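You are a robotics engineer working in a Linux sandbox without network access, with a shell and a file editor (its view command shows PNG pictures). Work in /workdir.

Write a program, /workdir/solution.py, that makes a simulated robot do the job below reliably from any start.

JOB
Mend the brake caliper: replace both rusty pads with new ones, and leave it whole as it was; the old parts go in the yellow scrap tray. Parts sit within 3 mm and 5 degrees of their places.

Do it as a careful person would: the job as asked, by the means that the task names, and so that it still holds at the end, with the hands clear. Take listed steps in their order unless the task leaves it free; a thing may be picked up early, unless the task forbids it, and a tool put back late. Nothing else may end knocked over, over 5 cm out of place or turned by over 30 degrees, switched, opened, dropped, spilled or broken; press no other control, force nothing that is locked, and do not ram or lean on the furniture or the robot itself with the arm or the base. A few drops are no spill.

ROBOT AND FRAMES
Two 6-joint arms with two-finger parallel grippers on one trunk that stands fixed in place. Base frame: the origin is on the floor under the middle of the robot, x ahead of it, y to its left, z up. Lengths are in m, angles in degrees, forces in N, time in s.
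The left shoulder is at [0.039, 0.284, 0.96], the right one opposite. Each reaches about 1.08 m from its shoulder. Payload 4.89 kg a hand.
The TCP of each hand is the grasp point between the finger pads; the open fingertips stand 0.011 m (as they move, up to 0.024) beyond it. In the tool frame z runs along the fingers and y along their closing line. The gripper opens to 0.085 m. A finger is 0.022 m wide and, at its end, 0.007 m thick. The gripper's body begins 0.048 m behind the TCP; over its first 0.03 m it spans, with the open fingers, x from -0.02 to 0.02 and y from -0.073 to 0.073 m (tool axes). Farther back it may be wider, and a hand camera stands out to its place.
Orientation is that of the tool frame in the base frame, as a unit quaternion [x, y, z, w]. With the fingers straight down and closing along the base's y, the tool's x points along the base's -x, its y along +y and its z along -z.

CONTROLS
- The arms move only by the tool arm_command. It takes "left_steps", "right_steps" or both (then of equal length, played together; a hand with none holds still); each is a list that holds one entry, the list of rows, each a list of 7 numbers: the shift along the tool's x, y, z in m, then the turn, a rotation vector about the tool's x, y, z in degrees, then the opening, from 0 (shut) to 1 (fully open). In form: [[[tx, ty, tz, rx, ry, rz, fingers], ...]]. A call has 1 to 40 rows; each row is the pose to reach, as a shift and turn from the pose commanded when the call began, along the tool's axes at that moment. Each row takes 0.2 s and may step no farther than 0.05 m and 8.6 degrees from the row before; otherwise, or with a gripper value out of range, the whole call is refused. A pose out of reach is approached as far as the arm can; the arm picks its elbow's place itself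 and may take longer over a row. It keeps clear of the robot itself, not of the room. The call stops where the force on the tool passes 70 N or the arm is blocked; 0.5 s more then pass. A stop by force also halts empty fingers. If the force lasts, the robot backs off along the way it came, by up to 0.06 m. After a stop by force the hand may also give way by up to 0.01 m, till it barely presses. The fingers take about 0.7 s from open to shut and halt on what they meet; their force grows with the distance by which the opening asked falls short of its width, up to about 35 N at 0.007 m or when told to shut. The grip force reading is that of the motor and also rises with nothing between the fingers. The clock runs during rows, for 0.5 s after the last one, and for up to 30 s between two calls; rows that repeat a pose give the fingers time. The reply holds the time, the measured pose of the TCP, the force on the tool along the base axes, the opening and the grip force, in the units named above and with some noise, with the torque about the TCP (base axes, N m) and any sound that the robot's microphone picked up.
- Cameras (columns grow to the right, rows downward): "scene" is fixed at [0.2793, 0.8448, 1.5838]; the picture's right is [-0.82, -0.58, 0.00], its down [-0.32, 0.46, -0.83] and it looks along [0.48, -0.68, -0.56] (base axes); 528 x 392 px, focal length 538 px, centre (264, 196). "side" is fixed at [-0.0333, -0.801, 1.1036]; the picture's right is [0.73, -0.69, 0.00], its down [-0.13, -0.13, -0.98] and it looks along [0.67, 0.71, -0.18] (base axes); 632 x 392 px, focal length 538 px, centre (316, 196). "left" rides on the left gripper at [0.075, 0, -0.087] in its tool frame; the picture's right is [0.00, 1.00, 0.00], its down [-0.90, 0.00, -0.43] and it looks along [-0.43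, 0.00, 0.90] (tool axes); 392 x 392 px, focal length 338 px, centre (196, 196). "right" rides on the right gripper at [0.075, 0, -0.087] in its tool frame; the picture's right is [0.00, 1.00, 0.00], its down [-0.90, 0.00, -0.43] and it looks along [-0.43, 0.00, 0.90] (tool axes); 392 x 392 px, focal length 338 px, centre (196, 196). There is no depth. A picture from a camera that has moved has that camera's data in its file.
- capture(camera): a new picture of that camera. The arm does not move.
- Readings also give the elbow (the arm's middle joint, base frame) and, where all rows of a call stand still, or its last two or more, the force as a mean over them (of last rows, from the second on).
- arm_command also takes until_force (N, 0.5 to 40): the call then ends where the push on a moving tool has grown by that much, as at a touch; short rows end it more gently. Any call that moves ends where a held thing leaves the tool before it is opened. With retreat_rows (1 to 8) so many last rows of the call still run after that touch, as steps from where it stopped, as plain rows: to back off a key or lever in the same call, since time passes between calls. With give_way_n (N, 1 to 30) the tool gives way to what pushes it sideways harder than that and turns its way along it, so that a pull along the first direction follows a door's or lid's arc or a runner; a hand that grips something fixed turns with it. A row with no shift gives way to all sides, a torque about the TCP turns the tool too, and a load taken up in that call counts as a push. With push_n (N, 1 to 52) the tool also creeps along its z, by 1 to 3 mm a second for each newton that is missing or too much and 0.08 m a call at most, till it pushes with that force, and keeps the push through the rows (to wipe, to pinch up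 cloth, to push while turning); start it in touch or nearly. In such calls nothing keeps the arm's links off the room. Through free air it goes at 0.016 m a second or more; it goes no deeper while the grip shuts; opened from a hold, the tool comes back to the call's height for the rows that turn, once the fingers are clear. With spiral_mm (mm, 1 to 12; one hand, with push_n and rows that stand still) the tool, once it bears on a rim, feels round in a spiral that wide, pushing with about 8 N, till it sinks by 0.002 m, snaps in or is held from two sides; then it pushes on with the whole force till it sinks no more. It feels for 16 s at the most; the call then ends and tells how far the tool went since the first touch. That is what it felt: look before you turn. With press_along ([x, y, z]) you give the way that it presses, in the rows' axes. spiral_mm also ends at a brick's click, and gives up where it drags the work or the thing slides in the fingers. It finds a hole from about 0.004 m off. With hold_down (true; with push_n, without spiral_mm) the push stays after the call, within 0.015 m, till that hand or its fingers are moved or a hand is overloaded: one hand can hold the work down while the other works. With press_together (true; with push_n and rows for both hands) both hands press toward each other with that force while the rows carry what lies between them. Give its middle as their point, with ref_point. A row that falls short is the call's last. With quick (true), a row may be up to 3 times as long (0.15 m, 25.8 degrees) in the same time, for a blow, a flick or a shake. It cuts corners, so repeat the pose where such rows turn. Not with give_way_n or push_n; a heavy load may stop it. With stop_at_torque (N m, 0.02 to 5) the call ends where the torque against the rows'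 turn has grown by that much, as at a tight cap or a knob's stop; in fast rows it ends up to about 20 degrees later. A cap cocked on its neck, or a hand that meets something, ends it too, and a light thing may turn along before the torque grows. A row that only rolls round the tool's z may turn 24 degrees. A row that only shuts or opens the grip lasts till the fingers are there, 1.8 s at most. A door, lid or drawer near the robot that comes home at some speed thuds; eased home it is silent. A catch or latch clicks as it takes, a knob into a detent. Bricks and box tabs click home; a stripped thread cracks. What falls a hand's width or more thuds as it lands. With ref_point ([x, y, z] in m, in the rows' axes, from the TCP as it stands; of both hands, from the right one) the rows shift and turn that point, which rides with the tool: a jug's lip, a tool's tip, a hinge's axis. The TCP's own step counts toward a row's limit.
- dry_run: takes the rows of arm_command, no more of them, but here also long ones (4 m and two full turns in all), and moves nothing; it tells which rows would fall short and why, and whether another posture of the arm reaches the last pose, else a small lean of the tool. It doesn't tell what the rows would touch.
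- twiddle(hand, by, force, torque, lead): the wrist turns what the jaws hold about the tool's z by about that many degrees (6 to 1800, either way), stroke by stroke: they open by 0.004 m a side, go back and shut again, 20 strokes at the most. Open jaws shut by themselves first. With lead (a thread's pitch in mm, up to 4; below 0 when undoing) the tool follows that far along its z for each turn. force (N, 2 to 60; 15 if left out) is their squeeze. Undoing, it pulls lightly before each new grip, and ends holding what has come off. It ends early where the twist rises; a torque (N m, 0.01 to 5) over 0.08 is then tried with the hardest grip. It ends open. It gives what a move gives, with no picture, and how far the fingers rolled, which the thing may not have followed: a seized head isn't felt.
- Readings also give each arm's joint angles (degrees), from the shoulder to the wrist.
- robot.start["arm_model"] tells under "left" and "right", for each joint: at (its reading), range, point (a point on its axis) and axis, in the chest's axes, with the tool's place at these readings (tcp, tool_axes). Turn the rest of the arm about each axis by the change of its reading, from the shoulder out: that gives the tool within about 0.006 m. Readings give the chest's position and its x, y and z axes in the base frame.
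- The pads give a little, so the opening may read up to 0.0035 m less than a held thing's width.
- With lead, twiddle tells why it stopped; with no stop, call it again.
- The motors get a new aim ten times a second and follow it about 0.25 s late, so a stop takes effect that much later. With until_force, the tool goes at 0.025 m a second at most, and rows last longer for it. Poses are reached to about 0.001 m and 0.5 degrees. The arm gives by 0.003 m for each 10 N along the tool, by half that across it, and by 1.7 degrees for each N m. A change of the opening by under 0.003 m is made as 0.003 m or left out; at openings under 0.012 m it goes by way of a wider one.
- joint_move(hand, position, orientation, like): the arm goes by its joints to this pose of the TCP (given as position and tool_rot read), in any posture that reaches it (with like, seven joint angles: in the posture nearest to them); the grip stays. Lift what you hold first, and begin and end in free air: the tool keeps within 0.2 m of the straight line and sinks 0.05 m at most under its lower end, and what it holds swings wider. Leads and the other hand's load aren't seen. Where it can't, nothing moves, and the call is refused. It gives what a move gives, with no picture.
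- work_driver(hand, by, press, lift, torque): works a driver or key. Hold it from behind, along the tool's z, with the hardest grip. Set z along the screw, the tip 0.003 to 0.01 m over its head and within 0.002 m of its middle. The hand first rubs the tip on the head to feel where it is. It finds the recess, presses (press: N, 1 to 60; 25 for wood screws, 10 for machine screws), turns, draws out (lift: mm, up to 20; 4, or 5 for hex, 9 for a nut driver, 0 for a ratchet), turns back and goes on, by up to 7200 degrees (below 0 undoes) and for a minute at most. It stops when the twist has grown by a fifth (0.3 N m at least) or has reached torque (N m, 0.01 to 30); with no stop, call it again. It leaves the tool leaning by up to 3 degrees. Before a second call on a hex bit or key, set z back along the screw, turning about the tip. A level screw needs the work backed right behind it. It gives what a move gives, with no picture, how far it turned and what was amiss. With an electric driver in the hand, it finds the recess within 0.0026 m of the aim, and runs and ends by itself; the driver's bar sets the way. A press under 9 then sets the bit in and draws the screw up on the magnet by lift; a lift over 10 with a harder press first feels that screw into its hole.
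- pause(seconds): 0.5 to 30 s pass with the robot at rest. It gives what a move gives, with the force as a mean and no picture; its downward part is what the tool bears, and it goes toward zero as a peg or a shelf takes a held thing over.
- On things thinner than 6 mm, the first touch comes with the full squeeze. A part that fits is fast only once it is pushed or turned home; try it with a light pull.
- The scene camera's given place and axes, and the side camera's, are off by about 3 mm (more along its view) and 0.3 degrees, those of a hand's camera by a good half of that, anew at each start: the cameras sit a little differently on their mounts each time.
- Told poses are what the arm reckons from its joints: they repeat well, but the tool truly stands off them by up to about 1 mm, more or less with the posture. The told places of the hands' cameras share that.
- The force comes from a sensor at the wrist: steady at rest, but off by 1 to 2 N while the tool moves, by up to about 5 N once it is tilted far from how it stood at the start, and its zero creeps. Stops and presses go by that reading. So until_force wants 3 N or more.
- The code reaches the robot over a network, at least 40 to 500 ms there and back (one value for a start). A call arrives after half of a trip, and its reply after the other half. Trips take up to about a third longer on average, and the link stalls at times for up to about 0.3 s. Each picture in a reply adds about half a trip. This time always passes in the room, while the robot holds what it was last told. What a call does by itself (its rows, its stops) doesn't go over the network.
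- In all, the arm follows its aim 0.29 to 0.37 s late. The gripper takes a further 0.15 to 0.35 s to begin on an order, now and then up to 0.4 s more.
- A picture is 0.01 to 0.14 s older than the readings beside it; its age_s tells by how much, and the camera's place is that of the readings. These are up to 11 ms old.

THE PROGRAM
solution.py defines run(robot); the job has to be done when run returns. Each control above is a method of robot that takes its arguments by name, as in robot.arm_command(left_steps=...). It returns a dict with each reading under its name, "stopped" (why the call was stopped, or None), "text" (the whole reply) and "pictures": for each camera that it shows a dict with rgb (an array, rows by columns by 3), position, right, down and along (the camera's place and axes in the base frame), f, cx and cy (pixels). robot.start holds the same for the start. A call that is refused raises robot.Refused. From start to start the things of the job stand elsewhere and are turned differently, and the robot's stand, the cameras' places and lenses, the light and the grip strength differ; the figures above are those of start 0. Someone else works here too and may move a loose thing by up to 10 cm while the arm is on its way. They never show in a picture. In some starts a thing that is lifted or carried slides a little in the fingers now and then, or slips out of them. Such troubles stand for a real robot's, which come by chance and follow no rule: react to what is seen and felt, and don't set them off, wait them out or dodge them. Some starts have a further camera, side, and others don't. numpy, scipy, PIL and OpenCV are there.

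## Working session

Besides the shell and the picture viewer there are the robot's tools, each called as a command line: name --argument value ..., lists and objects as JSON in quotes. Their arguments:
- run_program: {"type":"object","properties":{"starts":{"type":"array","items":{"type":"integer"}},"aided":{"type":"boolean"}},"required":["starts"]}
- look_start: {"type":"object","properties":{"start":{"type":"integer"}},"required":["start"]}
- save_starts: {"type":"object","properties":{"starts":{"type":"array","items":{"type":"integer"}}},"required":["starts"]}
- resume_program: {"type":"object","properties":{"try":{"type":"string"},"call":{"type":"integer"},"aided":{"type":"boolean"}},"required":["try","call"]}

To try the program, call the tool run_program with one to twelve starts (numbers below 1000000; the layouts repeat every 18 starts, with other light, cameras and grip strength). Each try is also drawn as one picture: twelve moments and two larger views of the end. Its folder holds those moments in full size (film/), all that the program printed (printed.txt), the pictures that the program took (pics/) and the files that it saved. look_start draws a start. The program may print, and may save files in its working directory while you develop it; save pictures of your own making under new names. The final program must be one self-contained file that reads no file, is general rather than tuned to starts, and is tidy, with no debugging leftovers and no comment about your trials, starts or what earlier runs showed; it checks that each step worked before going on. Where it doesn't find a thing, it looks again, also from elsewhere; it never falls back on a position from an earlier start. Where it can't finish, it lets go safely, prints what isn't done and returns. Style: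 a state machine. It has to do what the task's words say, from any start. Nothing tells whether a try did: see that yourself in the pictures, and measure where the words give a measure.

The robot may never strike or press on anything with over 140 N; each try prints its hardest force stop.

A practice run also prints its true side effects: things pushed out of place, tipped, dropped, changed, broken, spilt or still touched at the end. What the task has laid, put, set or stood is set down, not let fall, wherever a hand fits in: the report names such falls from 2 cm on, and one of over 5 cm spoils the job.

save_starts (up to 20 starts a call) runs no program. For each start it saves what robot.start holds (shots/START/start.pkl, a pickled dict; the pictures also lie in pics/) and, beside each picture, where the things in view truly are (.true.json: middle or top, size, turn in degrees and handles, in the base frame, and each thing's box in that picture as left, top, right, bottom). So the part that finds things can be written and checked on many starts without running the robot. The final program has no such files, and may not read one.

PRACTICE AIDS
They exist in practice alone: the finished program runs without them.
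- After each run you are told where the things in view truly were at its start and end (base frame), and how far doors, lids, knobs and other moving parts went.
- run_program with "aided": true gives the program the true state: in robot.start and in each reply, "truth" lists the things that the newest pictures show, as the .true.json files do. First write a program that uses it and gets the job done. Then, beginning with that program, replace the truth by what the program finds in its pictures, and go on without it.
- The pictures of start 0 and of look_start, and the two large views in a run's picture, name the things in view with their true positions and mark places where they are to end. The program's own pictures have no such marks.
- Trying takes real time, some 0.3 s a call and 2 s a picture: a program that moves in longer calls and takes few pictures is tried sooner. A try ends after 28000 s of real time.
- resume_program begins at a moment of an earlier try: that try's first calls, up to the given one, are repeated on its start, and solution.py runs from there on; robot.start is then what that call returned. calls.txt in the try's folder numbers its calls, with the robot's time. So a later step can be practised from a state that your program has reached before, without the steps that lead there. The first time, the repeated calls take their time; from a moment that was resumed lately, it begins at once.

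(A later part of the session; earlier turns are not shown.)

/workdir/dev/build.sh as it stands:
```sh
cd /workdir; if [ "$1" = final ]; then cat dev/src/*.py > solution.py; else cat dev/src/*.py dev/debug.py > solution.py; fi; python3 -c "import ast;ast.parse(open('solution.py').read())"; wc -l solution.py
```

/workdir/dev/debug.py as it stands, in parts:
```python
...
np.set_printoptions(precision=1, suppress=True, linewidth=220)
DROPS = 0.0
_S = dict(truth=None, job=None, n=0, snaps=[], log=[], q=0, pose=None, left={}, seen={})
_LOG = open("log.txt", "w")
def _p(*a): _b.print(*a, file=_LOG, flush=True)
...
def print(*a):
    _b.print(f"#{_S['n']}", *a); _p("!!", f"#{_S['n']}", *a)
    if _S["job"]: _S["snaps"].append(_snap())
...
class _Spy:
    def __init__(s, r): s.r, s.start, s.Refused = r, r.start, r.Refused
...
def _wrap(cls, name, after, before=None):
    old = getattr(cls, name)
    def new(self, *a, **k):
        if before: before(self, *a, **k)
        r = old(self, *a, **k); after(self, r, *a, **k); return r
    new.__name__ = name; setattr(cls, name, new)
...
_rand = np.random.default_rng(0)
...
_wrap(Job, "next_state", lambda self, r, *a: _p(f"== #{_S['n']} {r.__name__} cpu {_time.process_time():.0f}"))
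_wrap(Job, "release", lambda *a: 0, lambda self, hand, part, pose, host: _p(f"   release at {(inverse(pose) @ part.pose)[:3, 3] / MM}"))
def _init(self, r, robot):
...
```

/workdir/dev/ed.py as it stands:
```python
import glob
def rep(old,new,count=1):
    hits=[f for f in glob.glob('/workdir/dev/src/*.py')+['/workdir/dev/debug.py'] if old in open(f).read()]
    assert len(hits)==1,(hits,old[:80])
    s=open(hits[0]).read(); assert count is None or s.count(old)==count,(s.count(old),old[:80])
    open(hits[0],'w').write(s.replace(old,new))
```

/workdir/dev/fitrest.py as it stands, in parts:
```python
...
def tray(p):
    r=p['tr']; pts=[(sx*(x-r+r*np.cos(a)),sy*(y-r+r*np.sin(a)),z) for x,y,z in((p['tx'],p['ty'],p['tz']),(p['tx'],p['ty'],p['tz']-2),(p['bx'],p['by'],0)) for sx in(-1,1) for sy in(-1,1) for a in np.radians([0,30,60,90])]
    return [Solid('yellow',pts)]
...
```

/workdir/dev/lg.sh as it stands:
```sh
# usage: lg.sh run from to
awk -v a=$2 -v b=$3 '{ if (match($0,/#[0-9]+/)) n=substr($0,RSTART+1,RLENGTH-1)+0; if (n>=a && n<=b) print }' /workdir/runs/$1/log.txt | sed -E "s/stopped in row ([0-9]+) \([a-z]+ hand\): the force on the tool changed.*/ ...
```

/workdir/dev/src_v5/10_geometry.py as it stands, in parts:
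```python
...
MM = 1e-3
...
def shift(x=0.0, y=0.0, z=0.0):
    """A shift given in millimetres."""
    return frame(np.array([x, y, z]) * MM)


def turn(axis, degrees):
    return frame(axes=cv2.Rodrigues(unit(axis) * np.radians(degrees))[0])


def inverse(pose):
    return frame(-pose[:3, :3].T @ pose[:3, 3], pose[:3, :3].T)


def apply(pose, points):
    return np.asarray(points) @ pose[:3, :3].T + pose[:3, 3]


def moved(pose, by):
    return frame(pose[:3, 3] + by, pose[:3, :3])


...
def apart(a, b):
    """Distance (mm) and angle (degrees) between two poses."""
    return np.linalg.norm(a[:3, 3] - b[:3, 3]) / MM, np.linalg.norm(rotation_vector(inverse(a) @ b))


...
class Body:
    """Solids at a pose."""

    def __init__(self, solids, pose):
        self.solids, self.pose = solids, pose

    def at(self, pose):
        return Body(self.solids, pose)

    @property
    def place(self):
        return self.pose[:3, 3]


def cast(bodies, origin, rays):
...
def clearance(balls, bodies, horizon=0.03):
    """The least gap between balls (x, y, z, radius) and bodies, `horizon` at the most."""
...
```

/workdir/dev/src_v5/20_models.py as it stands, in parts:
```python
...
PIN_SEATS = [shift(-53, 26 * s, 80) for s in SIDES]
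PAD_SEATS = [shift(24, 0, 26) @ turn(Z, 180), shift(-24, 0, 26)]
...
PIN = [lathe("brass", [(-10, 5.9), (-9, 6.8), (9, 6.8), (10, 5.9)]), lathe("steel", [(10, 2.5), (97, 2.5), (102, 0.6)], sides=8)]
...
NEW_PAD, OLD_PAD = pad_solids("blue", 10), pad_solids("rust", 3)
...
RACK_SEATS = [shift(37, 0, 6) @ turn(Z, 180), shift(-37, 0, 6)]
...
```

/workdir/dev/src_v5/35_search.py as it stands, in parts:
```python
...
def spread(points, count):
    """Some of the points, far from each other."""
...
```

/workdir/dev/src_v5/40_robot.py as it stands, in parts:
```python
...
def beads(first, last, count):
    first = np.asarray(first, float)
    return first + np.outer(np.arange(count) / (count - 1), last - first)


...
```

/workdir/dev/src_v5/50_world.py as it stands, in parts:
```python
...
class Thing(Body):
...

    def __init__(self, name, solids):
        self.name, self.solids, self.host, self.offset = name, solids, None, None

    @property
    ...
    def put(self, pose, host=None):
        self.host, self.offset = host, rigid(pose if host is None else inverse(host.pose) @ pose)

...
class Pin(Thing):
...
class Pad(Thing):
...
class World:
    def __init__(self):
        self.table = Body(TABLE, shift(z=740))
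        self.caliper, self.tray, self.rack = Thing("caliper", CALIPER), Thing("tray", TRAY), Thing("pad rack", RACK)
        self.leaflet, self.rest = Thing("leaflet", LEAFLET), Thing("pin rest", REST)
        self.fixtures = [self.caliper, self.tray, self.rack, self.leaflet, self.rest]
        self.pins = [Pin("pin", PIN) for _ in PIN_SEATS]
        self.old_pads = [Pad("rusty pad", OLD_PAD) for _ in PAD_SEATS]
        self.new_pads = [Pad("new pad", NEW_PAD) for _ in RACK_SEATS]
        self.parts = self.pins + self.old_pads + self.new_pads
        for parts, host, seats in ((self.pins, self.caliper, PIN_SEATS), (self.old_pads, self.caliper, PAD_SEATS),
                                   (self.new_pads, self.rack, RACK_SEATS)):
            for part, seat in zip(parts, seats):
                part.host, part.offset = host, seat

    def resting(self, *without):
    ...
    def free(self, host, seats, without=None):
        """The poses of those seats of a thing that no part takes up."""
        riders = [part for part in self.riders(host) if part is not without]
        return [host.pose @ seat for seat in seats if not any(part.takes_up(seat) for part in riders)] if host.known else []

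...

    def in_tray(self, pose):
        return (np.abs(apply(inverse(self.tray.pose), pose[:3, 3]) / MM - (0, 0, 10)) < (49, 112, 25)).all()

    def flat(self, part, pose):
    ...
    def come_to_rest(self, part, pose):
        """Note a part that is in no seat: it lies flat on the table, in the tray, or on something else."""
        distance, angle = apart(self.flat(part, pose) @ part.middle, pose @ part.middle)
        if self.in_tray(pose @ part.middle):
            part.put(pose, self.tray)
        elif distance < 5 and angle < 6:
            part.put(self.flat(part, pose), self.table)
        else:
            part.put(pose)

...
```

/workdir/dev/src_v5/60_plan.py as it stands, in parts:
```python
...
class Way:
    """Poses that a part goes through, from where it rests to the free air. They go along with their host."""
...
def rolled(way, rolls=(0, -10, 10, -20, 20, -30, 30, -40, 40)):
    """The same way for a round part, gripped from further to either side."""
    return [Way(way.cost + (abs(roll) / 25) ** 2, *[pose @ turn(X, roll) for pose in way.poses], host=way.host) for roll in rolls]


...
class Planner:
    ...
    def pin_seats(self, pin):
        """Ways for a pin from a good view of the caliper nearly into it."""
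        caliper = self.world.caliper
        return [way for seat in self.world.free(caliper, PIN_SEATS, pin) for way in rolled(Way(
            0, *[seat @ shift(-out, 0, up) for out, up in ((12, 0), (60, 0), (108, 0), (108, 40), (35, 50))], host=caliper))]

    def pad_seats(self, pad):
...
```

run_program --starts '[600,601,602,603,604,605,606,607,608,609,610,611]' --aided false

```text
start 600: the program ran to its end; ended at 507 s after 201 calls; force stops 0; side effects: none; picture: runs/020_start600/film.png
truly, at the start (base frame, m): red caliper middle [0.904, -0.18, 0.784], turned -57.0 degrees; new blue pad middle [0.842, 0.14, 0.787], turned -90.0 degrees; new blue pad middle [0.778, 0.14, 0.787], turned 90.0 degrees; pad pin middle [0.884, -0.162, 0.82], turned -57.0 degrees; pad pin middle [0.912, -0.205, 0.82], turned -57.0 degrees; rusty pad middle [0.923, -0.167, 0.807], turned -57.0 degrees; rusty pad middle [0.885, -0.192, 0.807], turned 123.0 degrees; scrap top [0.703, -0.08, 0.744], turned -90.0 degrees; yellow scrap tray middle [0.703, -0.08, 0.754], turned -90.0 degrees
truly, at the end (base frame, m): red caliper middle [0.905, -0.18, 0.784], turned -57.0 degrees; new blue pad middle [0.921, -0.17, 0.807], turned -57.0 degrees; new blue pad middle [0.889, -0.191, 0.807], turned 123.0 degrees; pad pin middle [0.885, -0.162, 0.82], turned -57.0 degrees; pad pin middle [0.913, -0.206, 0.82], turned -57.0 degrees; rusty pad middle [0.703, -0.035, 0.748], turned 180.0 degrees; rusty pad middle [0.703, -0.129, 0.748], turned 0.0 degrees; scrap top [0.703, -0.08, 0.744], turned -90.0 degrees
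#201 Both pads are changed.

start 601: the program ran to its end; ended at 515 s after 203 calls; force stops 0; side effects: none; picture: runs/020_start601/film.png
truly, at the start (base frame, m): red caliper middle [0.896, -0.087, 0.784], turned -61.0 degrees; new blue pad middle [0.842, 0.14, 0.787], turned -90.0 degrees; new blue pad middle [0.778, 0.14, 0.787], turned 90.0 degrees; pad pin middle [0.877, -0.068, 0.82], turned -61.0 degrees; pad pin middle [0.902, -0.114, 0.82], turned -61.0 degrees; rusty pad middle [0.916, -0.076, 0.807], turned -61.0 degrees; rusty pad middle [0.877, -0.098, 0.807], turned 119.0 degrees; scrap top [0.703, -0.08, 0.744], turned -90.0 degrees; yellow scrap tray middle [0.703, -0.08, 0.754], turned -90.0 degrees
truly, at the end (base frame, m): red caliper middle [0.897, -0.088, 0.784], turned -62.0 degrees; new blue pad middle [0.913, -0.079, 0.807], turned -61.0 degrees; new blue pad middle [0.88, -0.097, 0.807], turned 119.0 degrees; pad pin middle [0.878, -0.068, 0.82], turned -62.0 degrees; pad pin middle [0.903, -0.114, 0.82], turned -62.0 degrees; rusty pad middle [0.703, -0.034, 0.748], turned -180.0 degrees; rusty pad middle [0.703, -0.129, 0.748], turned 0.0 degrees; scrap top [0.703, -0.08, 0.744], turned -90.0 degrees
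#203 Both pads are changed.

start 602: the program ran to its end; ended at 481 s after 203 calls; force stops 0; side effects: none; picture: runs/020_start602/film.png
truly, at the start (base frame, m): red caliper middle [0.895, -0.107, 0.784], turned -103.0 degrees; new blue pad middle [0.842, 0.09, 0.787], turned -90.0 degrees; new blue pad middle [0.778, 0.09, 0.787], turned 90.0 degrees; pad pin middle [0.894, -0.08, 0.82], turned -103.0 degrees; pad pin middle [0.883, -0.131, 0.82], turned -103.0 degrees; rusty pad middle [0.917, -0.112, 0.807], turned -103.0 degrees; rusty pad middle [0.873, -0.102, 0.807], turned 77.0 degrees; scrap top [0.703, -0.13, 0.744], turned -90.0 degrees; yellow scrap tray middle [0.703, -0.13, 0.754], turned -90.0 degrees
truly, at the end (base frame, m): red caliper middle [0.896, -0.107, 0.784], turned -103.0 degrees; new blue pad middle [0.914, -0.112, 0.807], turned -103.0 degrees; new blue pad middle [0.877, -0.103, 0.807], turned 77.0 degrees; pad pin middle [0.895, -0.08, 0.82], turned -103.0 degrees; pad pin middle [0.883, -0.131, 0.82], turned -103.0 degrees; rusty pad middle [0.703, -0.177, 0.748], turned 0.0 degrees; rusty pad middle [0.703, -0.084, 0.748], turned 0.0 degrees; scrap top [0.703, -0.13, 0.744], turned -90.0 degrees
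#203 Both pads are changed.

start 603: the program ran to its end; ended at 528 s after 205 calls; force stops 0; side effects: none; picture: runs/020_start603/film.png
truly, at the start (base frame, m): red caliper middle [0.905, -0.09, 0.784], turned -97.0 degrees; new blue pad middle [0.842, 0.19, 0.787], turned -90.0 degrees; new blue pad middle [0.778, 0.19, 0.787], turned 90.0 degrees; pad pin middle [0.901, -0.063, 0.82], turned -97.0 degrees; pad pin middle [0.895, -0.115, 0.82], turned -97.0 degrees; rusty pad middle [0.927, -0.093, 0.807], turned -97.0 degrees; rusty pad middle [0.883, -0.087, 0.807], turned 83.0 degrees; scrap top [0.703, -0.03, 0.744], turned -90.0 degrees; yellow scrap tray middle [0.703, -0.03, 0.754], turned -90.0 degrees
truly, at the end (base frame, m): red caliper middle [0.905, -0.09, 0.784], turned -97.0 degrees; new blue pad middle [0.925, -0.092, 0.807], turned -97.0 degrees; new blue pad middle [0.886, -0.088, 0.807], turned 83.0 degrees; pad pin middle [0.902, -0.063, 0.82], turned -97.0 degrees; pad pin middle [0.895, -0.115, 0.82], turned -97.0 degrees; rusty pad middle [0.704, 0.016, 0.748], turned -180.0 degrees; rusty pad middle [0.703, -0.079, 0.748], turned 0.0 degrees; scrap top [0.703, -0.03, 0.744], turned -90.0 degrees
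#205 Both pads are changed.

start 604: the program ran to its end; ended at 495 s after 203 calls; force stops 0; side effects: none; picture: runs/020_start604/film.png
truly, at the start (base frame, m): red caliper middle [0.939, -0.187, 0.784], turned -85.0 degrees; new blue pad middle [0.842, 0.09, 0.787], turned -90.0 degrees; new blue pad middle [0.778, 0.09, 0.787], turned 90.0 degrees; pad pin middle [0.93, -0.161, 0.82], turned -85.0 degrees; pad pin middle [0.934, -0.213, 0.82], turned -85.0 degrees; rusty pad middle [0.962, -0.185, 0.807], turned -85.0 degrees; rusty pad middle [0.917, -0.188, 0.807], turned 95.0 degrees; scrap top [0.703, -0.13, 0.744], turned -90.0 degrees; yellow scrap tray middle [0.703, -0.13, 0.754], turned -90.0 degrees
truly, at the end (base frame, m): red caliper middle [0.94, -0.187, 0.784], turned -86.0 degrees; new blue pad middle [0.958, -0.185, 0.807], turned -86.0 degrees; new blue pad middle [0.92, -0.188, 0.807], turned 94.0 degrees; pad pin middle [0.931, -0.161, 0.82], turned -85.0 degrees; pad pin middle [0.935, -0.213, 0.82], turned -86.0 degrees; rusty pad middle [0.702, -0.082, 0.748], turned 0.0 degrees; rusty pad middle [0.703, -0.19, 0.748], turned -180.0 degrees; scrap top [0.703, -0.13, 0.744], turned -90.0 degrees
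#203 Both pads are changed.

start 605: the program ran to its end; ended at 547 s after 207 calls; force stops 0; side effects: none; picture: runs/020_start605/film.png
truly, at the start (base frame, m): red caliper middle [0.878, -0.028, 0.784], turned -80.0 degrees; new blue pad middle [0.842, 0.24, 0.787], turned -90.0 degrees; new blue pad middle [0.778, 0.24, 0.787], turned 90.0 degrees; pad pin middle [0.867, -0.004, 0.82], turned -80.0 degrees; pad pin middle [0.876, -0.055, 0.82], turned -80.0 degrees; rusty pad middle [0.901, -0.024, 0.807], turned -80.0 degrees; rusty pad middle [0.856, -0.032, 0.807], turned 100.0 degrees; scrap top [0.703, 0.02, 0.744], turned -90.0 degrees; yellow scrap tray middle [0.703, 0.02, 0.754], turned -90.0 degrees
truly, at the end (base frame, m): red caliper middle [0.879, -0.028, 0.784], turned -80.0 degrees; new blue pad middle [0.898, -0.025, 0.807], turned -80.0 degrees; new blue pad middle [0.86, -0.032, 0.807], turned 100.0 degrees; pad pin middle [0.868, -0.004, 0.82], turned -80.0 degrees; pad pin middle [0.877, -0.055, 0.82], turned -80.0 degrees; rusty pad middle [0.703, -0.029, 0.748], turned -180.0 degrees; rusty pad middle [0.703, 0.069, 0.748], turned -180.0 degrees; scrap top [0.703, 0.02, 0.744], turned -90.0 degrees
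#207 Both pads are changed.

start 606: the program ran to its end; ended at 484 s after 204 calls; force stops 0; side effects: none; picture: runs/020_start606/film.png
truly, at the start (base frame, m): red caliper middle [0.897, -0.107, 0.784], turned -98.0 degrees; new blue pad middle [0.842, 0.14, 0.787], turned -90.0 degrees; new blue pad middle [0.778, 0.14, 0.787], turned 90.0 degrees; pad pin middle [0.893, -0.08, 0.82], turned -98.0 degrees; pad pin middle [0.886, -0.131, 0.82], turned -98.0 degrees; rusty pad middle [0.919, -0.11, 0.807], turned -98.0 degrees; rusty pad middle [0.875, -0.104, 0.807], turned 82.0 degrees; scrap top [0.703, -0.08, 0.744], turned -90.0 degrees; yellow scrap tray middle [0.703, -0.08, 0.754], turned -90.0 degrees
truly, at the end (base frame, m): red caliper middle [0.898, -0.107, 0.784], turned -98.0 degrees; new blue pad middle [0.917, -0.109, 0.807], turned -98.0 degrees; new blue pad middle [0.878, -0.104, 0.807], turned 82.0 degrees; pad pin middle [0.894, -0.08, 0.82], turned -98.0 degrees; pad pin middle [0.887, -0.132, 0.82], turned -98.0 degrees; rusty pad middle [0.704, -0.034, 0.748], turned 180.0 degrees; rusty pad middle [0.703, -0.139, 0.748], turned 180.0 degrees; scrap top [0.703, -0.08, 0.744], turned -90.0 degrees
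#204 Both pads are changed.

start 607: the program ran to its end; ended at 577 s after 205 calls; force stops 0; side effects: none; picture: runs/020_start607/film.png
truly, at the start (base frame, m): red caliper middle [0.873, 0.098, 0.784], turned 27.0 degrees; new blue pad middle [0.66, 0.042, 0.787], turned 0.0 degrees; new blue pad middle [0.66, -0.022, 0.787], turned 180.0 degrees; pad pin middle [0.853, 0.08, 0.82], turned 27.0 degrees; pad pin middle [0.899, 0.104, 0.82], turned 27.0 degrees; rusty pad middle [0.863, 0.118, 0.807], turned 27.0 degrees; rusty pad middle [0.883, 0.078, 0.807], turned -153.0 degrees; scrap top [0.88, -0.097, 0.744], turned 0.0 degrees; brake pad leaflet middle [0.707, 0.35, 0.873], turned 3.0 degrees; yellow scrap tray middle [0.88, -0.097, 0.754], turned 0.0 degrees
truly, at the end (base frame, m): red caliper middle [0.874, 0.098, 0.784], turned 27.0 degrees; new blue pad middle [0.865, 0.115, 0.807], turned 27.0 degrees; new blue pad middle [0.882, 0.081, 0.807], turned -153.0 degrees; pad pin middle [0.9, 0.103, 0.82], turned 28.0 degrees; pad pin middle [0.854, 0.079, 0.82], turned 27.0 degrees; rusty pad middle [0.926, -0.097, 0.748], turned -90.0 degrees; rusty pad middle [0.832, -0.095, 0.748], turned 0.0 degrees; scrap top [0.88, -0.097, 0.744], turned 0.0 degrees; brake pad leaflet middle [0.707, 0.35, 0.873], turned 3.0 degrees
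#205 Both pads are changed.

start 608: the program ran to its end; ended at 523 s after 203 calls; force stops 0; side effects: none; picture: runs/020_start608/film.png
truly, at the start (base frame, m): red caliper middle [0.924, -0.15, 0.784], turned -98.0 degrees; new blue pad middle [0.842, 0.09, 0.787], turned -90.0 degrees; new blue pad middle [0.778, 0.09, 0.787], turned 90.0 degrees; pad pin middle [0.921, -0.124, 0.82], turned -98.0 degrees; pad pin middle [0.914, -0.175, 0.82], turned -98.0 degrees; rusty pad middle [0.947, -0.153, 0.807], turned -98.0 degrees; rusty pad middle [0.902, -0.147, 0.807], turned 82.0 degrees; scrap top [0.738, -0.098, 0.744], turned -91.0 degrees; yellow scrap tray middle [0.738, -0.098, 0.754], turned -91.0 degrees
truly, at the end (base frame, m): red caliper middle [0.925, -0.151, 0.784], turned -98.0 degrees; new blue pad middle [0.943, -0.153, 0.807], turned -98.0 degrees; new blue pad middle [0.906, -0.148, 0.807], turned 82.0 degrees; pad pin middle [0.922, -0.124, 0.82], turned -98.0 degrees; pad pin middle [0.915, -0.176, 0.82], turned -98.0 degrees; rusty pad middle [0.738, -0.05, 0.748], turned 179.0 degrees; rusty pad middle [0.737, -0.158, 0.748], turned 180.0 degrees; scrap top [0.738, -0.098, 0.744], turned -91.0 degrees
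#203 Both pads are changed.

start 609: the program ran to its end; ended at 515 s after 204 calls; force stops 0; side effects: none; picture: runs/020_start609/film.png
truly, at the start (base frame, m): red caliper middle [0.901, -0.144, 0.784], turned -61.0 degrees; new blue pad middle [0.842, 0.09, 0.787], turned -90.0 degrees; new blue pad middle [0.778, 0.09, 0.787], turned 90.0 degrees; pad pin middle [0.882, -0.125, 0.82], turned -61.0 degrees; pad pin middle [0.908, -0.171, 0.82], turned -61.0 degrees; rusty pad middle [0.921, -0.133, 0.807], turned -61.0 degrees; rusty pad middle [0.882, -0.155, 0.807], turned 119.0 degrees; scrap top [0.703, -0.13, 0.744], turned -90.0 degrees; yellow scrap tray middle [0.703, -0.13, 0.754], turned -90.0 degrees
truly, at the end (base frame, m): red caliper middle [0.902, -0.145, 0.784], turned -61.0 degrees; new blue pad middle [0.918, -0.136, 0.807], turned -61.0 degrees; new blue pad middle [0.885, -0.155, 0.807], turned 119.0 degrees; pad pin middle [0.883, -0.126, 0.82], turned -61.0 degrees; pad pin middle [0.908, -0.171, 0.82], turned -61.0 degrees; rusty pad middle [0.702, -0.068, 0.748], turned -180.0 degrees; rusty pad middle [0.703, -0.176, 0.748], turned -179.0 degrees; scrap top [0.703, -0.13, 0.744], turned -90.0 degrees
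#204 Both pads are changed.

start 610: the program ran to its end; ended at 476 s after 203 calls; force stops 0; side effects: none; picture: runs/020_start610/film.png
truly, at the start (base frame, m): red caliper middle [0.921, -0.112, 0.784], turned -91.0 degrees; new blue pad middle [0.842, 0.14, 0.787], turned -90.0 degrees; new blue pad middle [0.778, 0.14, 0.787], turned 90.0 degrees; pad pin middle [0.914, -0.086, 0.82], turned -91.0 degrees; pad pin middle [0.913, -0.138, 0.82], turned -91.0 degrees; rusty pad middle [0.943, -0.113, 0.807], turned -91.0 degrees; rusty pad middle [0.898, -0.112, 0.807], turned 89.0 degrees; scrap top [0.703, -0.08, 0.744], turned -90.0 degrees
truly, at the end (base frame, m): red caliper middle [0.921, -0.113, 0.784], turned -91.0 degrees; new blue pad middle [0.94, -0.113, 0.807], turned -91.0 degrees; new blue pad middle [0.902, -0.112, 0.807], turned 89.0 degrees; pad pin middle [0.915, -0.086, 0.82], turned -92.0 degrees; pad pin middle [0.913, -0.138, 0.82], turned -91.0 degrees; rusty pad middle [0.703, -0.034, 0.748], turned -180.0 degrees; rusty pad middle [0.703, -0.129, 0.748], turned 0.0 degrees; scrap top [0.703, -0.08, 0.744], turned -90.0 degrees
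#203 Both pads are changed.

start 611: the program ran to its end; ended at 522 s after 205 calls; force stops 0; side effects: none; picture: runs/020_start611/film.png
truly, at the start (base frame, m): red caliper middle [0.9, -0.076, 0.784], turned -106.0 degrees; new blue pad middle [0.842, 0.19, 0.787], turned -90.0 degrees; new blue pad middle [0.778, 0.19, 0.787], turned 90.0 degrees; pad pin middle [0.9, -0.049, 0.82], turned -106.0 degrees; pad pin middle [0.886, -0.099, 0.82], turned -106.0 degrees; rusty pad middle [0.922, -0.082, 0.807], turned -106.0 degrees; rusty pad middle [0.879, -0.07, 0.807], turned 74.0 degrees; scrap top [0.703, -0.03, 0.744], turned -90.0 degrees; yellow scrap tray middle [0.703, -0.03, 0.754], turned -90.0 degrees
truly, at the end (base frame, m): red caliper middle [0.901, -0.076, 0.784], turned -106.0 degrees; new blue pad middle [0.919, -0.081, 0.807], turned -106.0 degrees; new blue pad middle [0.883, -0.071, 0.807], turned 74.0 degrees; pad pin middle [0.901, -0.049, 0.82], turned -106.0 degrees; pad pin middle [0.887, -0.099, 0.82], turned -106.0 degrees; rusty pad middle [0.702, 0.017, 0.748], turned 180.0 degrees; rusty pad middle [0.703, -0.089, 0.748], turned -180.0 degrees; scrap top [0.703, -0.03, 0.744], turned -90.0 degrees
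#205 Both pads are changed.
```

View /workdir/runs/020_start607/film.png

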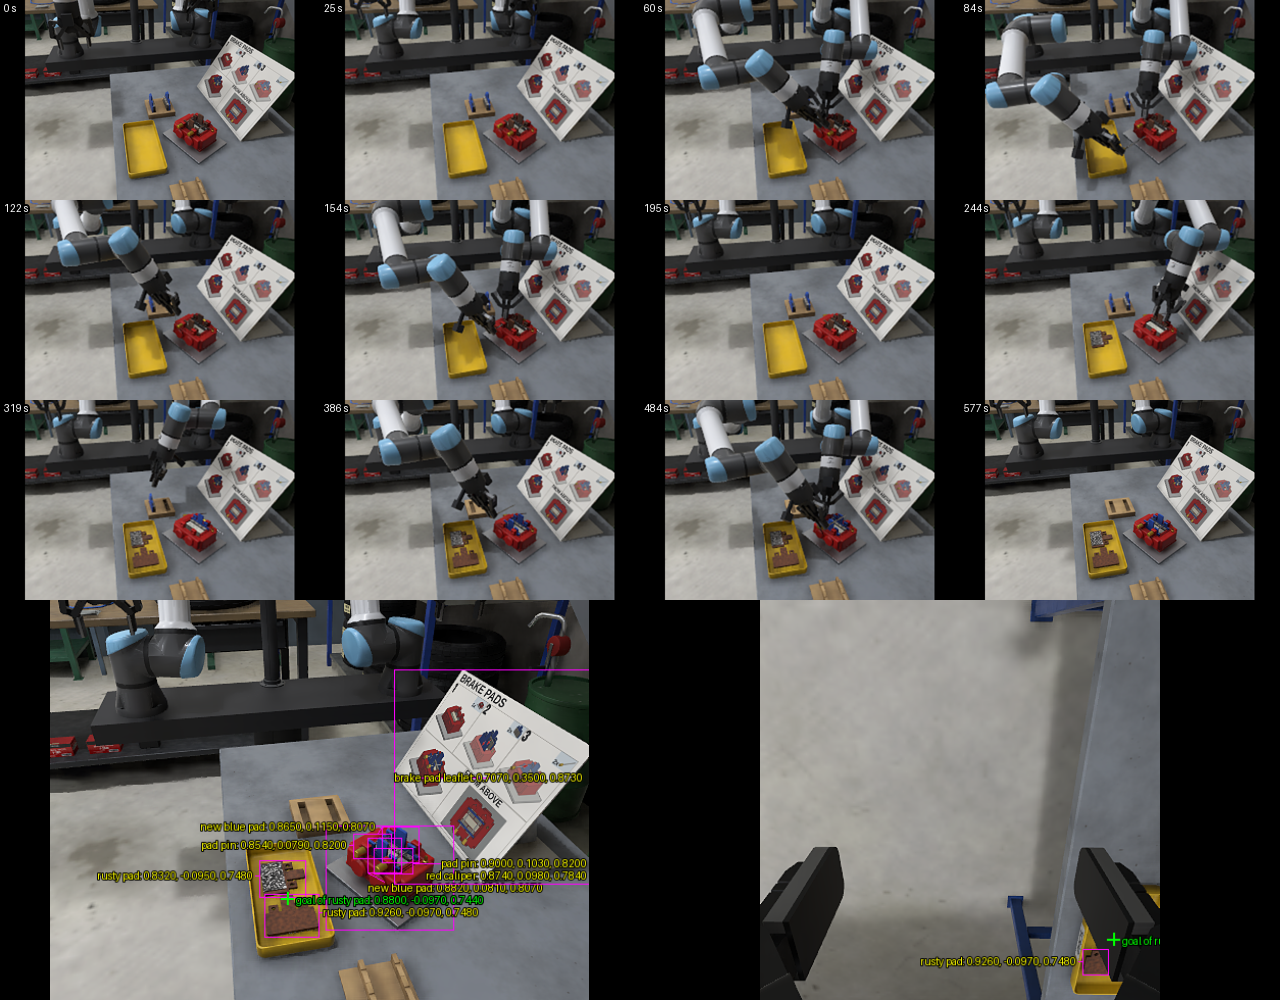

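```bash
cd /workdir; grep -c '!!' runs/020_*/log.txt; grep -h "FAILED" runs/020_*/log.txt | cut -c1-150 | sort | uniq -c | head -30; ls runs/020_start607; cat runs/020_start607/printed.txt
```

```text
runs/020_start600/log.txt:1
runs/020_start601/log.txt:1
runs/020_start602/log.txt:1
runs/020_start603/log.txt:1
runs/020_start604/log.txt:1
runs/020_start605/log.txt:1
runs/020_start606/log.txt:1
runs/020_start607/log.txt:1
runs/020_start608/log.txt:1
runs/020_start609/log.txt:1
runs/020_start610/log.txt:1
runs/020_start611/log.txt:1
calls.txt
film
film.png
log.pkl
log.txt
pics
printed.txt
solution.py
#205 Both pads are changed.
```

```bash
cd /workdir; cat > dev/e6.py <<'EOF'
exec(open('/workdir/dev/ed.py').read())
rep('''        self.name, self.solids, self.host, self.offset = name, solids, None, None
''','''        self.name, self.solids, self.host, self.offset = name, solids, host, seat
        self.first_seat = seat
''')
rep('''    def __init__(self, name, solids):''','''    def __init__(self, name, solids, host=None, seat=None):''')
rep('''        self.pins = [Pin("pin", PIN) for _ in PIN_SEATS]
        self.old_pads = [Pad("rusty pad", OLD_PAD) for _ in PAD_SEATS]
        self.new_pads = [Pad("new pad", NEW_PAD) for _ in RACK_SEATS]
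        self.parts = self.pins + self.old_pads + self.new_pads
        for parts, host, seats in ((self.pins, self.caliper, PIN_SEATS), (self.old_pads, self.caliper, PAD_SEATS),
                                   (self.new_pads, self.rack, RACK_SEATS)):
            for part, seat in zip(parts, seats):
                part.host, part.offset = host, seat
''','''        self.pins = [Pin("pin", PIN, self.caliper, seat) for seat in PIN_SEATS]
        self.old_pads = [Pad("rusty pad", OLD_PAD, self.caliper, seat) for seat in PAD_SEATS]
        self.new_pads = [Pad("new pad", NEW_PAD, self.rack, seat) for seat in RACK_SEATS]
        self.parts = self.pins + self.old_pads + self.new_pads
''')
rep('''        """Ways for a pin from a good view of the caliper nearly into it."""
        caliper = self.world.caliper
        return [way for seat in self.world.free(caliper, PIN_SEATS, pin) for way in rolled(Way(
            0, *[seat @ shift(-out, 0, up) for out, up in ((12, 0), (60, 0), (108, 0), (108, 40), (35, 50))], host=caliper))]
''','''        """Ways for a pin from a good view of the caliper nearly into it, best into the holes that it came from."""
        caliper, ways = self.world.caliper, []
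        for seat in self.world.free(caliper, PIN_SEATS, pin):
            poses = [seat @ shift(-out, 0, up) for out, up in ((12, 0), (60, 0), (108, 0), (108, 40), (35, 50))]
            ways += rolled(Way(apart(seat, caliper.pose @ pin.first_seat)[0] / 8, *poses, host=caliper))
        return ways
''')
rep('''    def in_tray(self, pose):
        return (np.abs(apply(inverse(self.tray.pose), pose[:3, 3]) / MM - (0, 0, 10)) < (49, 112, 25)).all()
''','''    def in_tray(self, part, pose):
        """Whether all of a part is within the tray's rim."""
        corners = apply(inverse(self.tray.pose) @ pose, np.concatenate([s.points for s in part.solids])) / MM
        return (np.abs(corners - (0, 0, 14)) < (63, 126, 24)).all()
''')
rep('''        if self.in_tray(pose @ part.middle):''','''        if self.in_tray(part, pose):''')
rep('''    @property
    def force(self):
        return np.array(self.readings[self.name + "_wrist_force"])

''','')
rep('''DROPS = 0.0
''','''DROPS = 0.0
MOVES = 0.45
''')
rep('''_wrap(Job, "release",''','''def _shove(self, r, *a):
    w = self.world
    pick = {"draw_pin": (w.caliper, w.rest), "scrap_pad": (w.tray, w.caliper), "fit_pad": (w.rack, w.caliper), "thread_pin": (w.rest, w.caliper)}.get(r.__name__)
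    if not pick or _rand.random() > MOVES or _S.get("shoves", 0) >= 3 or _S.get("shoved") == _S.get("surveys"): return
    th = pick[int(_rand.random() < 0.4)]
    if not th.known: return
    for _ in range(200):
        a, d = _rand.uniform(0, 360), _rand.uniform(15, 100)
        pose = moved(th.pose, turn(Z, a)[:3, 0] * d * MM) @ turn(Z, _rand.uniform(-12, 12))
        pts = np.concatenate([beads(p, q, 6) for s in th.solids for p, q in itertools.combinations(spread(s.points, 8), 2)])
        balls = np.column_stack([apply(pose, pts), np.zeros(len(pts))])
        if clearance(balls, [t for t in w.fixtures if t is not th and t.known]) > 0.004:
            _p(f" #{_S['n']} SHOVE {th.name} {(pose - th.pose)[:3, 3] / MM}"); _b.print(f"#{_S['n']} (belief of {th.name} off by {d:.0f} mm)")
            th.put(pose); _S["shoves"] = _S.get("shoves", 0) + 1; return
_S["surveys"] = 0
_wrap(Job, "next_state", _shove)
_wrap(Job, "release",''')
EOF
python3 dev/e6.py; grep -n "\.force\b" dev/src/*.py; bash dev/build.sh
```

```text
1863 solution.py
```

run_program --starts '[340,341,342,343,346,355]' --aided true

```text
start 340: the program ran to its end; ended at 604 s after 248 calls; force stops 0; side effects: none; picture: runs/021_start340/film.png
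truly, at the start (base frame, m): red caliper middle [0.921, -0.112, 0.784], turned -91.0 degrees; new blue pad middle [0.842, 0.14, 0.787], turned -90.0 degrees; new blue pad middle [0.778, 0.14, 0.787], turned 90.0 degrees; pad pin middle [0.914, -0.086, 0.82], turned -91.0 degrees; pad pin middle [0.913, -0.138, 0.82], turned -91.0 degrees; rusty pad middle [0.943, -0.113, 0.807], turned -91.0 degrees; rusty pad middle [0.898, -0.112, 0.807], turned 89.0 degrees; scrap top [0.703, -0.08, 0.744], turned -90.0 degrees; yellow scrap tray middle [0.703, -0.08, 0.754], turned -90.0 degrees
truly, at the end (base frame, m): red caliper middle [0.923, -0.113, 0.784], turned -91.0 degrees; new blue pad middle [0.942, -0.112, 0.807], turned -91.0 degrees; new blue pad middle [0.905, -0.112, 0.807], turned 89.0 degrees; pad pin middle [0.917, -0.086, 0.82], turned -91.0 degrees; pad pin middle [0.916, -0.138, 0.82], turned -91.0 degrees; rusty pad middle [0.703, -0.034, 0.748], turned -180.0 degrees; rusty pad middle [0.703, -0.141, 0.748], turned 180.0 degrees; scrap top [0.703, -0.08, 0.744], turned -90.0 degrees
#16 (belief of pin rest off by 86 mm)
#39 set_aside: the pin rest isn't where it was
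#108 (belief of pad rack off by 68 mm)
#112 fit_pad: the new pad isn't where it should be
#143 (belief of caliper off by 17 mm)
#152 fit_pad: the caliper isn't where it was
#248 Both pads are changed.

start 341: the program ran to its end; ended at 622 s after 256 calls; force stops 0; side effects: none; picture: runs/021_start341/film.png
truly, at the start (base frame, m): red caliper middle [0.9, -0.076, 0.784], turned -106.0 degrees; new blue pad middle [0.842, 0.19, 0.787], turned -90.0 degrees; new blue pad middle [0.778, 0.19, 0.787], turned 90.0 degrees; pad pin middle [0.9, -0.049, 0.82], turned -106.0 degrees; pad pin middle [0.886, -0.099, 0.82], turned -106.0 degrees; rusty pad middle [0.922, -0.082, 0.807], turned -106.0 degrees; rusty pad middle [0.879, -0.07, 0.807], turned 74.0 degrees; scrap top [0.703, -0.03, 0.744], turned -90.0 degrees; yellow scrap tray middle [0.703, -0.03, 0.754], turned -90.0 degrees
truly, at the end (base frame, m): red caliper middle [0.901, -0.076, 0.784], turned -106.0 degrees; new blue pad middle [0.919, -0.081, 0.807], turned -106.0 degrees; new blue pad middle [0.882, -0.071, 0.807], turned 74.0 degrees; pad pin middle [0.901, -0.049, 0.82], turned -106.0 degrees; pad pin middle [0.887, -0.099, 0.82], turned -106.0 degrees; rusty pad middle [0.703, 0.014, 0.748], turned 180.0 degrees; rusty pad middle [0.702, -0.079, 0.748], turned 0.0 degrees; scrap top [0.703, -0.03, 0.744], turned -90.0 degrees
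#43 (belief of caliper off by 45 mm)
#46 draw_pin: the caliper isn't where it was
#88 (belief of tray off by 61 mm)
#96 scrap_pad: the tray isn't where it was
#107 (belief of caliper off by 16 mm)
#118 scrap_pad: the caliper isn't where it was
#256 Both pads are changed.

start 342: the program ran to its end; ended at 630 s after 253 calls; force stops 0; side effects: none; picture: runs/021_start342/film.png
truly, at the start (base frame, m): red caliper middle [0.899, -0.057, 0.784], turned -68.0 degrees; new blue pad middle [0.842, 0.19, 0.787], turned -90.0 degrees; new blue pad middle [0.778, 0.19, 0.787], turned 90.0 degrees; pad pin middle [0.883, -0.036, 0.82], turned -68.0 degrees; pad pin middle [0.902, -0.084, 0.82], turned -68.0 degrees; rusty pad middle [0.92, -0.049, 0.807], turned -68.0 degrees; rusty pad middle [0.878, -0.066, 0.807], turned 112.0 degrees; scrap top [0.703, -0.03, 0.744], turned -90.0 degrees; yellow scrap tray middle [0.703, -0.03, 0.754], turned -90.0 degrees
truly, at the end (base frame, m): red caliper middle [0.902, -0.057, 0.784], turned -68.0 degrees; new blue pad middle [0.92, -0.05, 0.807], turned -68.0 degrees; new blue pad middle [0.884, -0.065, 0.807], turned 112.0 degrees; pad pin middle [0.886, -0.036, 0.82], turned -68.0 degrees; pad pin middle [0.906, -0.084, 0.82], turned -68.0 degrees; rusty pad middle [0.703, 0.019, 0.748], turned -180.0 degrees; rusty pad middle [0.703, -0.087, 0.748], turned -180.0 degrees; scrap top [0.703, -0.03, 0.744], turned -90.0 degrees
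#16 (belief of caliper off by 28 mm)
#20 draw_pin: the caliper isn't where it was
#34 (belief of caliper off by 63 mm)
#38 draw_pin: the caliper isn't where it was
#52 (belief of pin rest off by 82 mm)
#75 set_aside: the pin rest isn't where it was
#253 Both pads are changed.

start 343: the program ran to its end; ended at 676 s after 280 calls; force stops 0; side effects: none; picture: runs/021_start343/film.png
truly, at the start (base frame, m): red caliper middle [0.903, -0.129, 0.784], turned -109.0 degrees; new blue pad middle [0.842, 0.09, 0.787], turned -90.0 degrees; new blue pad middle [0.778, 0.09, 0.787], turned 90.0 degrees; pad pin middle [0.905, -0.102, 0.82], turned -109.0 degrees; pad pin middle [0.888, -0.151, 0.82], turned -109.0 degrees; rusty pad middle [0.924, -0.137, 0.807], turned -109.0 degrees; rusty pad middle [0.882, -0.122, 0.807], turned 71.0 degrees; scrap top [0.703, -0.13, 0.744], turned -90.0 degrees; yellow scrap tray middle [0.703, -0.13, 0.754], turned -90.0 degrees
truly, at the end (base frame, m): red caliper middle [0.903, -0.129, 0.784], turned -109.0 degrees; new blue pad middle [0.922, -0.136, 0.807], turned -109.0 degrees; new blue pad middle [0.885, -0.123, 0.807], turned 71.0 degrees; pad pin middle [0.905, -0.103, 0.82], turned -109.0 degrees; pad pin middle [0.888, -0.152, 0.82], turned -109.0 degrees; rusty pad middle [0.702, -0.177, 0.748], turned 0.0 degrees; rusty pad middle [0.702, -0.084, 0.748], turned 0.0 degrees; scrap top [0.703, -0.13, 0.744], turned -90.0 degrees
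#95 (belief of pad rack off by 35 mm)
#98 fit_pad: the new pad isn't where it should be
#113 (belief of pad rack off by 47 mm)
#117 fit_pad: the new pad isn't where it should be
#153 fit_pad: the new pad slipped out of the fingers
#167 (belief of pad rack off by 90 mm)
#171 fit_pad: the new pad isn't where it should be
#280 Both pads are changed.

start 346: the program ran to its end; ended at 566 s after 228 calls; force stops 0; side effects: none; picture: runs/021_start346/film.png
truly, at the start (base frame, m): red caliper middle [0.874, 0.115, 0.784], turned -17.0 degrees; new blue pad middle [0.66, 0.042, 0.787], turned 0.0 degrees; new blue pad middle [0.66, -0.022, 0.787], turned 180.0 degrees; pad pin middle [0.847, 0.116, 0.82], turned -17.0 degrees; pad pin middle [0.897, 0.101, 0.82], turned -17.0 degrees; rusty pad middle [0.881, 0.137, 0.807], turned -17.0 degrees; rusty pad middle [0.867, 0.094, 0.807], turned 163.0 degrees; scrap top [0.88, -0.097, 0.744], turned 0.0 degrees; brake pad leaflet middle [0.831, 0.365, 0.873], turned 5.0 degrees
truly, at the end (base frame, m): red caliper middle [0.875, 0.115, 0.784], turned -17.0 degrees; new blue pad middle [0.869, 0.096, 0.807], turned 163.0 degrees; new blue pad middle [0.88, 0.134, 0.807], turned -17.0 degrees; pad pin middle [0.848, 0.116, 0.82], turned -17.0 degrees; pad pin middle [0.897, 0.101, 0.82], turned -17.0 degrees; rusty pad middle [0.928, -0.098, 0.748], turned 180.0 degrees; rusty pad middle [0.833, -0.099, 0.748], turned 0.0 degrees; scrap top [0.88, -0.097, 0.744], turned 0.0 degrees
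#43 (belief of pin rest off by 76 mm)
#69 (belief of tray off by 32 mm)
#77 scrap_pad: the tray isn't where it was
#95 (belief of tray off by 60 mm)
#103 scrap_pad: the tray isn't where it was
#228 Both pads are changed.

start 355: the program ran to its end; ended at 693 s after 243 calls; force stops 0; side effects: none; picture: runs/021_start355/film.png
truly, at the start (base frame, m): red caliper middle [0.873, 0.098, 0.784], turned 27.0 degrees; new blue pad middle [0.66, 0.042, 0.787], turned 0.0 degrees; new blue pad middle [0.66, -0.022, 0.787], turned 180.0 degrees; pad pin middle [0.853, 0.08, 0.82], turned 27.0 degrees; pad pin middle [0.899, 0.104, 0.82], turned 27.0 degrees; rusty pad middle [0.863, 0.118, 0.807], turned 27.0 degrees; rusty pad middle [0.883, 0.078, 0.807], turned -153.0 degrees; scrap top [0.88, -0.097, 0.744], turned 0.0 degrees; brake pad leaflet middle [0.707, 0.35, 0.873], turned 3.0 degrees; yellow scrap tray middle [0.88, -0.097, 0.754], turned 0.0 degrees
truly, at the end (base frame, m): red caliper middle [0.874, 0.098, 0.784], turned 27.0 degrees; new blue pad middle [0.865, 0.115, 0.807], turned 28.0 degrees; new blue pad middle [0.883, 0.081, 0.807], turned -152.0 degrees; pad pin middle [0.854, 0.079, 0.82], turned 27.0 degrees; pad pin middle [0.9, 0.103, 0.82], turned 27.0 degrees; rusty pad middle [0.926, -0.096, 0.748], turned -90.0 degrees; rusty pad middle [0.815, -0.1, 0.748], turned 0.0 degrees; scrap top [0.88, -0.097, 0.744], turned 0.0 degrees; brake pad leaflet middle [0.707, 0.35, 0.873], turned 3.0 degrees
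#43 (belief of caliper off by 26 mm)
#46 draw_pin: the caliper isn't where it was
#61 (belief of caliper off by 37 mm)
#65 draw_pin: the caliper isn't where it was
#106 (belief of tray off by 17 mm)
#243 Both pads are changed.
```

```bash
cd /workdir; ls runs | tail -8; grep -n "^DROPS\|^MOVES" dev/debug.py solution.py; grep -n "first_seat\|def in_tray" dev/src/*.py; bash dev/lg.sh 021_start343 140 175 | head -50; bash dev/lg.sh 021_start346 40 70 | grep -v "uf" | head -30
```

```text
020_start610
020_start611
021_start340
021_start341
021_start342
021_start343
021_start346
021_start355
dev/debug.py:6:DROPS = 0.0
dev/debug.py:7:MOVES = 0.45
solution.py:1752:DROPS = 0.0
solution.py:1753:MOVES = 0.45
dev/src/50_world.py:10:        self.first_seat = seat
dev/src/50_world.py:107:    def in_tray(self, part, pose):
dev/src/60_plan.py:163:            ways += rolled(Way(apart(seat, caliper.pose @ pin.first_seat)[0] / 8, *poses, host=caliper))
 #140 348s r {uf10} F[0.3 -0.6 -2.2] gap 23.9 
 #141 hand new pad q0.87 tip [-4.3 0.3 70. ] t26.6 err [-0.3 -0. -1.4] yaw 161.1/-19 tilt 1.3/1
 #141 see caliper q0.81 err [-0.2 -0.4 -0.2] yaw -19.4/-19 tilt 0.2/0
 #143 354s r {uf7} F[0.6 -0.9 0.6] gap 23.9 STOP21
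 release at [-1.2 -0.1 -0.6]
 #146 see caliper q0.85 err [0. -0.7 -0.2] yaw -19.3/-19 tilt 0.2/0
 #146 see new pad q0.85 err [-0.6 0.2 -1. ] yaw 160.7/-19 tilt 1.0/0 in caliper [24.1 -0.1 25.6] [-1.5 0. -180. ]
== #146 fit_pad cpu 41
 #148 363s r {uf10} F[0.5 -1.4 0.5] gap 38.4 
 #149 see new pad q0.96 err [0.4 -0.5 -1.3] yaw -0.3/-180 tilt 0.2/0 in pad rack [-35.8 0.8 4.4] [-0. 0.2 -0.6]
 #150 366s r {uf8} F[0.1 -0.9 0.3] gap 38.4 
 took new pad right tip [4.1 0. 69.9] t28 cam [-0.9 0. -0.5] gap 23.9
 #152 370s r {uf15} F[1.1 -1.4 -1.9] gap 23.9 
 #153 373s r {uf10} F[0.6 -0.8 0.2] gap 0.0 stopped in row 6 (right hand): the held thing left the tool; the comma
!! #153 fit_pad: the new pad slipped out of the fingers
 #167 find caliper q0.82 err [1. -1. -0.8] yaw -19.1/-19 tilt 0.2/0
 #167 find tray q0.63 
 #167 find pad rack q0.61 
 #167 find leaflet q0.58 
 #167 find pin rest q0.80 
 #167 seek new pad q0.77 err [-0.9 0. 0.8] yaw 0.5/-180 tilt 0.5/0 in pad rack [-37.1 -0.4 5.8] [0.1 -0.5 0.3] 0s
== #167 fit_pad cpu 49
 #167 SHOVE pad rack [-19.9 88.1 0. ]
 #170 412s r {uf10} F[0.6 -1. 1.1] gap 37.6 
 #171 see new pad q0.00 FAILED err [-8.9 86. 0.7] yaw 7.7/-180 tilt 0.5/0 in pad rack [-37.1 -0.4 5.8] [0.1 -0.5 0.3]
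!! #171 fit_pad: the new pad isn't where it should be
 release at [-0.3 -0. 6.6]
 #43 see pin q0.00 c0.34 err [1.8 0.1 0.2] yaw 89.7/90 tilt 2.9/87 in table [723.7 139.9 7.4] [-2.3 2.3 89.7]
== #43 draw_pin cpu 18
 #43 SHOVE pin rest [72.7 21.5 0. ]
 #46 see caliper q0.88 err [1.2 0.1 -0.2] yaw 73.3/73 tilt 0.3/0
 #49 see caliper q0.86 err [1.4 -0.1 -0.4] yaw 73.1/73 tilt 0.3/0
 #52 120s l {'push_n': 40, 'hold_down': True} F[-8.8 3.6 41.1] gap 0.0 
 #53 see caliper q0.85 err [1.5 -0.1 -0.5] yaw 73.1/73 tilt 0.4/0
 #54 see caliper q0.84 err [1.4 -0.1 -0.6] yaw 73.0/73 tilt 0.4/0
 #54 see pin q0.71 err [2. -0.2 -1.1] yaw 73.0/73 tilt 0.4/90 in caliper [-52.6 26. 80. ] [0. 0. 0.]
 took pin right tip [-2.5 0. -7. ] t30 cam [-0.9 0. -0.5] gap 14.0
 #57 hand pin q0.72 tip [-2.5 -0. -8.3] t30.0 err [1.8 -0.5 -1.1] yaw 72.9/73 tilt 0.5/90
 #59 slid q0.73 [0.5 0. 0. ] err [1.7 1. -0.1] yaw 73.1/73 tilt 0.3/90
 #65 hand pin q0.72 tip [-3. -0. -8.3] t30.0 err [1.5 0.1 0.7] yaw -30.4/-30 tilt 2.9/86
 release at [-0.3 -0. 5.9]
 #69 see pin q0.00 c0.37 err [0.1 0.2 0.2] yaw -28.2/-30 tilt 2.9/87 in table [629.7 137.8 7.5] [0.8 2.8 -28.2]
== #69 scrap_pad cpu 25
 #69 SHOVE tray [19.2 -26. 0. ]
```

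```bash
cd /workdir; awk 'length > 130 {print FILENAME": "FNR": "length}' dev/src/*.py | wc -l; awk 'length > 120 {print FILENAME": "FNR": "length}' dev/src/*.py | wc -l; cat dev/src/*.py > /tmp/all.py; python3 - <<'EOF'
import ast,collections,re
src=open('/tmp/all.py').read(); t=ast.parse(src)
names=collections.Counter(re.findall(r'[A-Za-z_]\w*',src))
defs=set()
for n in ast.walk(t):
    if isinstance(n,(ast.FunctionDef,ast.ClassDef)): defs.add(n.name)
    if isinstance(n,ast.Name) and isinstance(n.ctx,ast.Store): defs.add(n.id)
    if isinstance(n,ast.Attribute) and isinstance(n.ctx,ast.Store): defs.add(n.attr)
    if isinstance(n,ast.arg): defs.add(n.arg)
print([d for d in defs if names[d]<2])
# unused locals / args per function
for f in ast.walk(t):
    if isinstance(f,ast.FunctionDef):
        st={n.id for n in ast.walk(f) if isinstance(n,ast.Name) and isinstance(n.ctx,ast.Store)}|{a.arg for a in f.args.args}
        ld={n.id for n in ast.walk(f) if isinstance(n,ast.Name) and isinstance(n.ctx,ast.Load)}
        u=st-ld-{'_','self'}
        if u: print(f.name,u)
EOF
```

```text
14
58
['angle_between']
candidates {'score'}
```

```bash
cd /workdir; for d in runs/0*; do [ -f $d/log.txt ] || continue; grep -q "DROP at" $d/log.txt && continue; n=$(grep -c "slipped" $d/log.txt); if [ $n -gt 0 ]; then echo "$d: $(grep -E 'slipped|seek .* in ' $d/log.txt | sed -E 's/err \[[^]]*\] yaw [^ ]* tilt [^ ]*//; s/ +/ /g; s/out of the fingers//' | cut -c1-75 | head -4 | tr '\n' '|') => $(tail -1 $d/printed.txt | cut -c1-40)"; fi; done; for d in runs/0*; do [ -f $d/log.txt ] && ! grep -q "DROP at" $d/log.txt && echo $d; done | wc -l
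```

```text
runs/010_start22: !! #30 draw_pin: the pin slipped | => #165 push_pin: no hand can take the pin 
runs/012_start106: !! #51 draw_pin: the pin slipped | #64 seek pin q0.68 in caliper [-82. 26.1 80.1] [-0. 0. -0.] 2s| #212 seek pin q0.72 in caliper [-73.2 26.1 79.9] [0. 0. 0.] 0s| => #243 Both pads are changed.
runs/012_start107: !! #94 fit_pad: the new pad slipped | #106 seek new pad q0.75 in pad rack [36.9 -0.8 6.1] [ -0.1 0.2 -179.8] 0s| => #209 Both pads are changed.
runs/015_start303: !! #62 draw_pin: the pin slipped | #81 seek pin q0.55 in caliper [-112.3 26.2 79.9] [-0. -0. 0.] 2s| #234 seek pin q0.59 c0.29 in table [ 850.4 -269.6 7.4] [ 4.3 0.4 -168.7] 2| => #281 Both pads are changed.
runs/015_start305: !! #116 fit_pad: the new pad slipped | #131 seek new pad q0.70 in pad rack [-36.9 0. 6. ] [0. 0.3 0. ] 0s| => #224 Both pads are changed.
runs/021_start343:  #113 seek new pad q0.84 in pad rack [37.1 0.1 5.6] [ 0.1 -0. -179.8] 0s| #131 seek new pad q0.79 in pad rack [36.9 0.1 5.7] [ 0.4 -0.1 -179.8] 0s|!! #153 fit_pad: the new pad slipped | #167 seek new pad q0.77 in pad rack [-37.1 -0.4 5.8] [ 0.1 -0.5 0.3] 0s| => #280 Both pads are changed.
77
```

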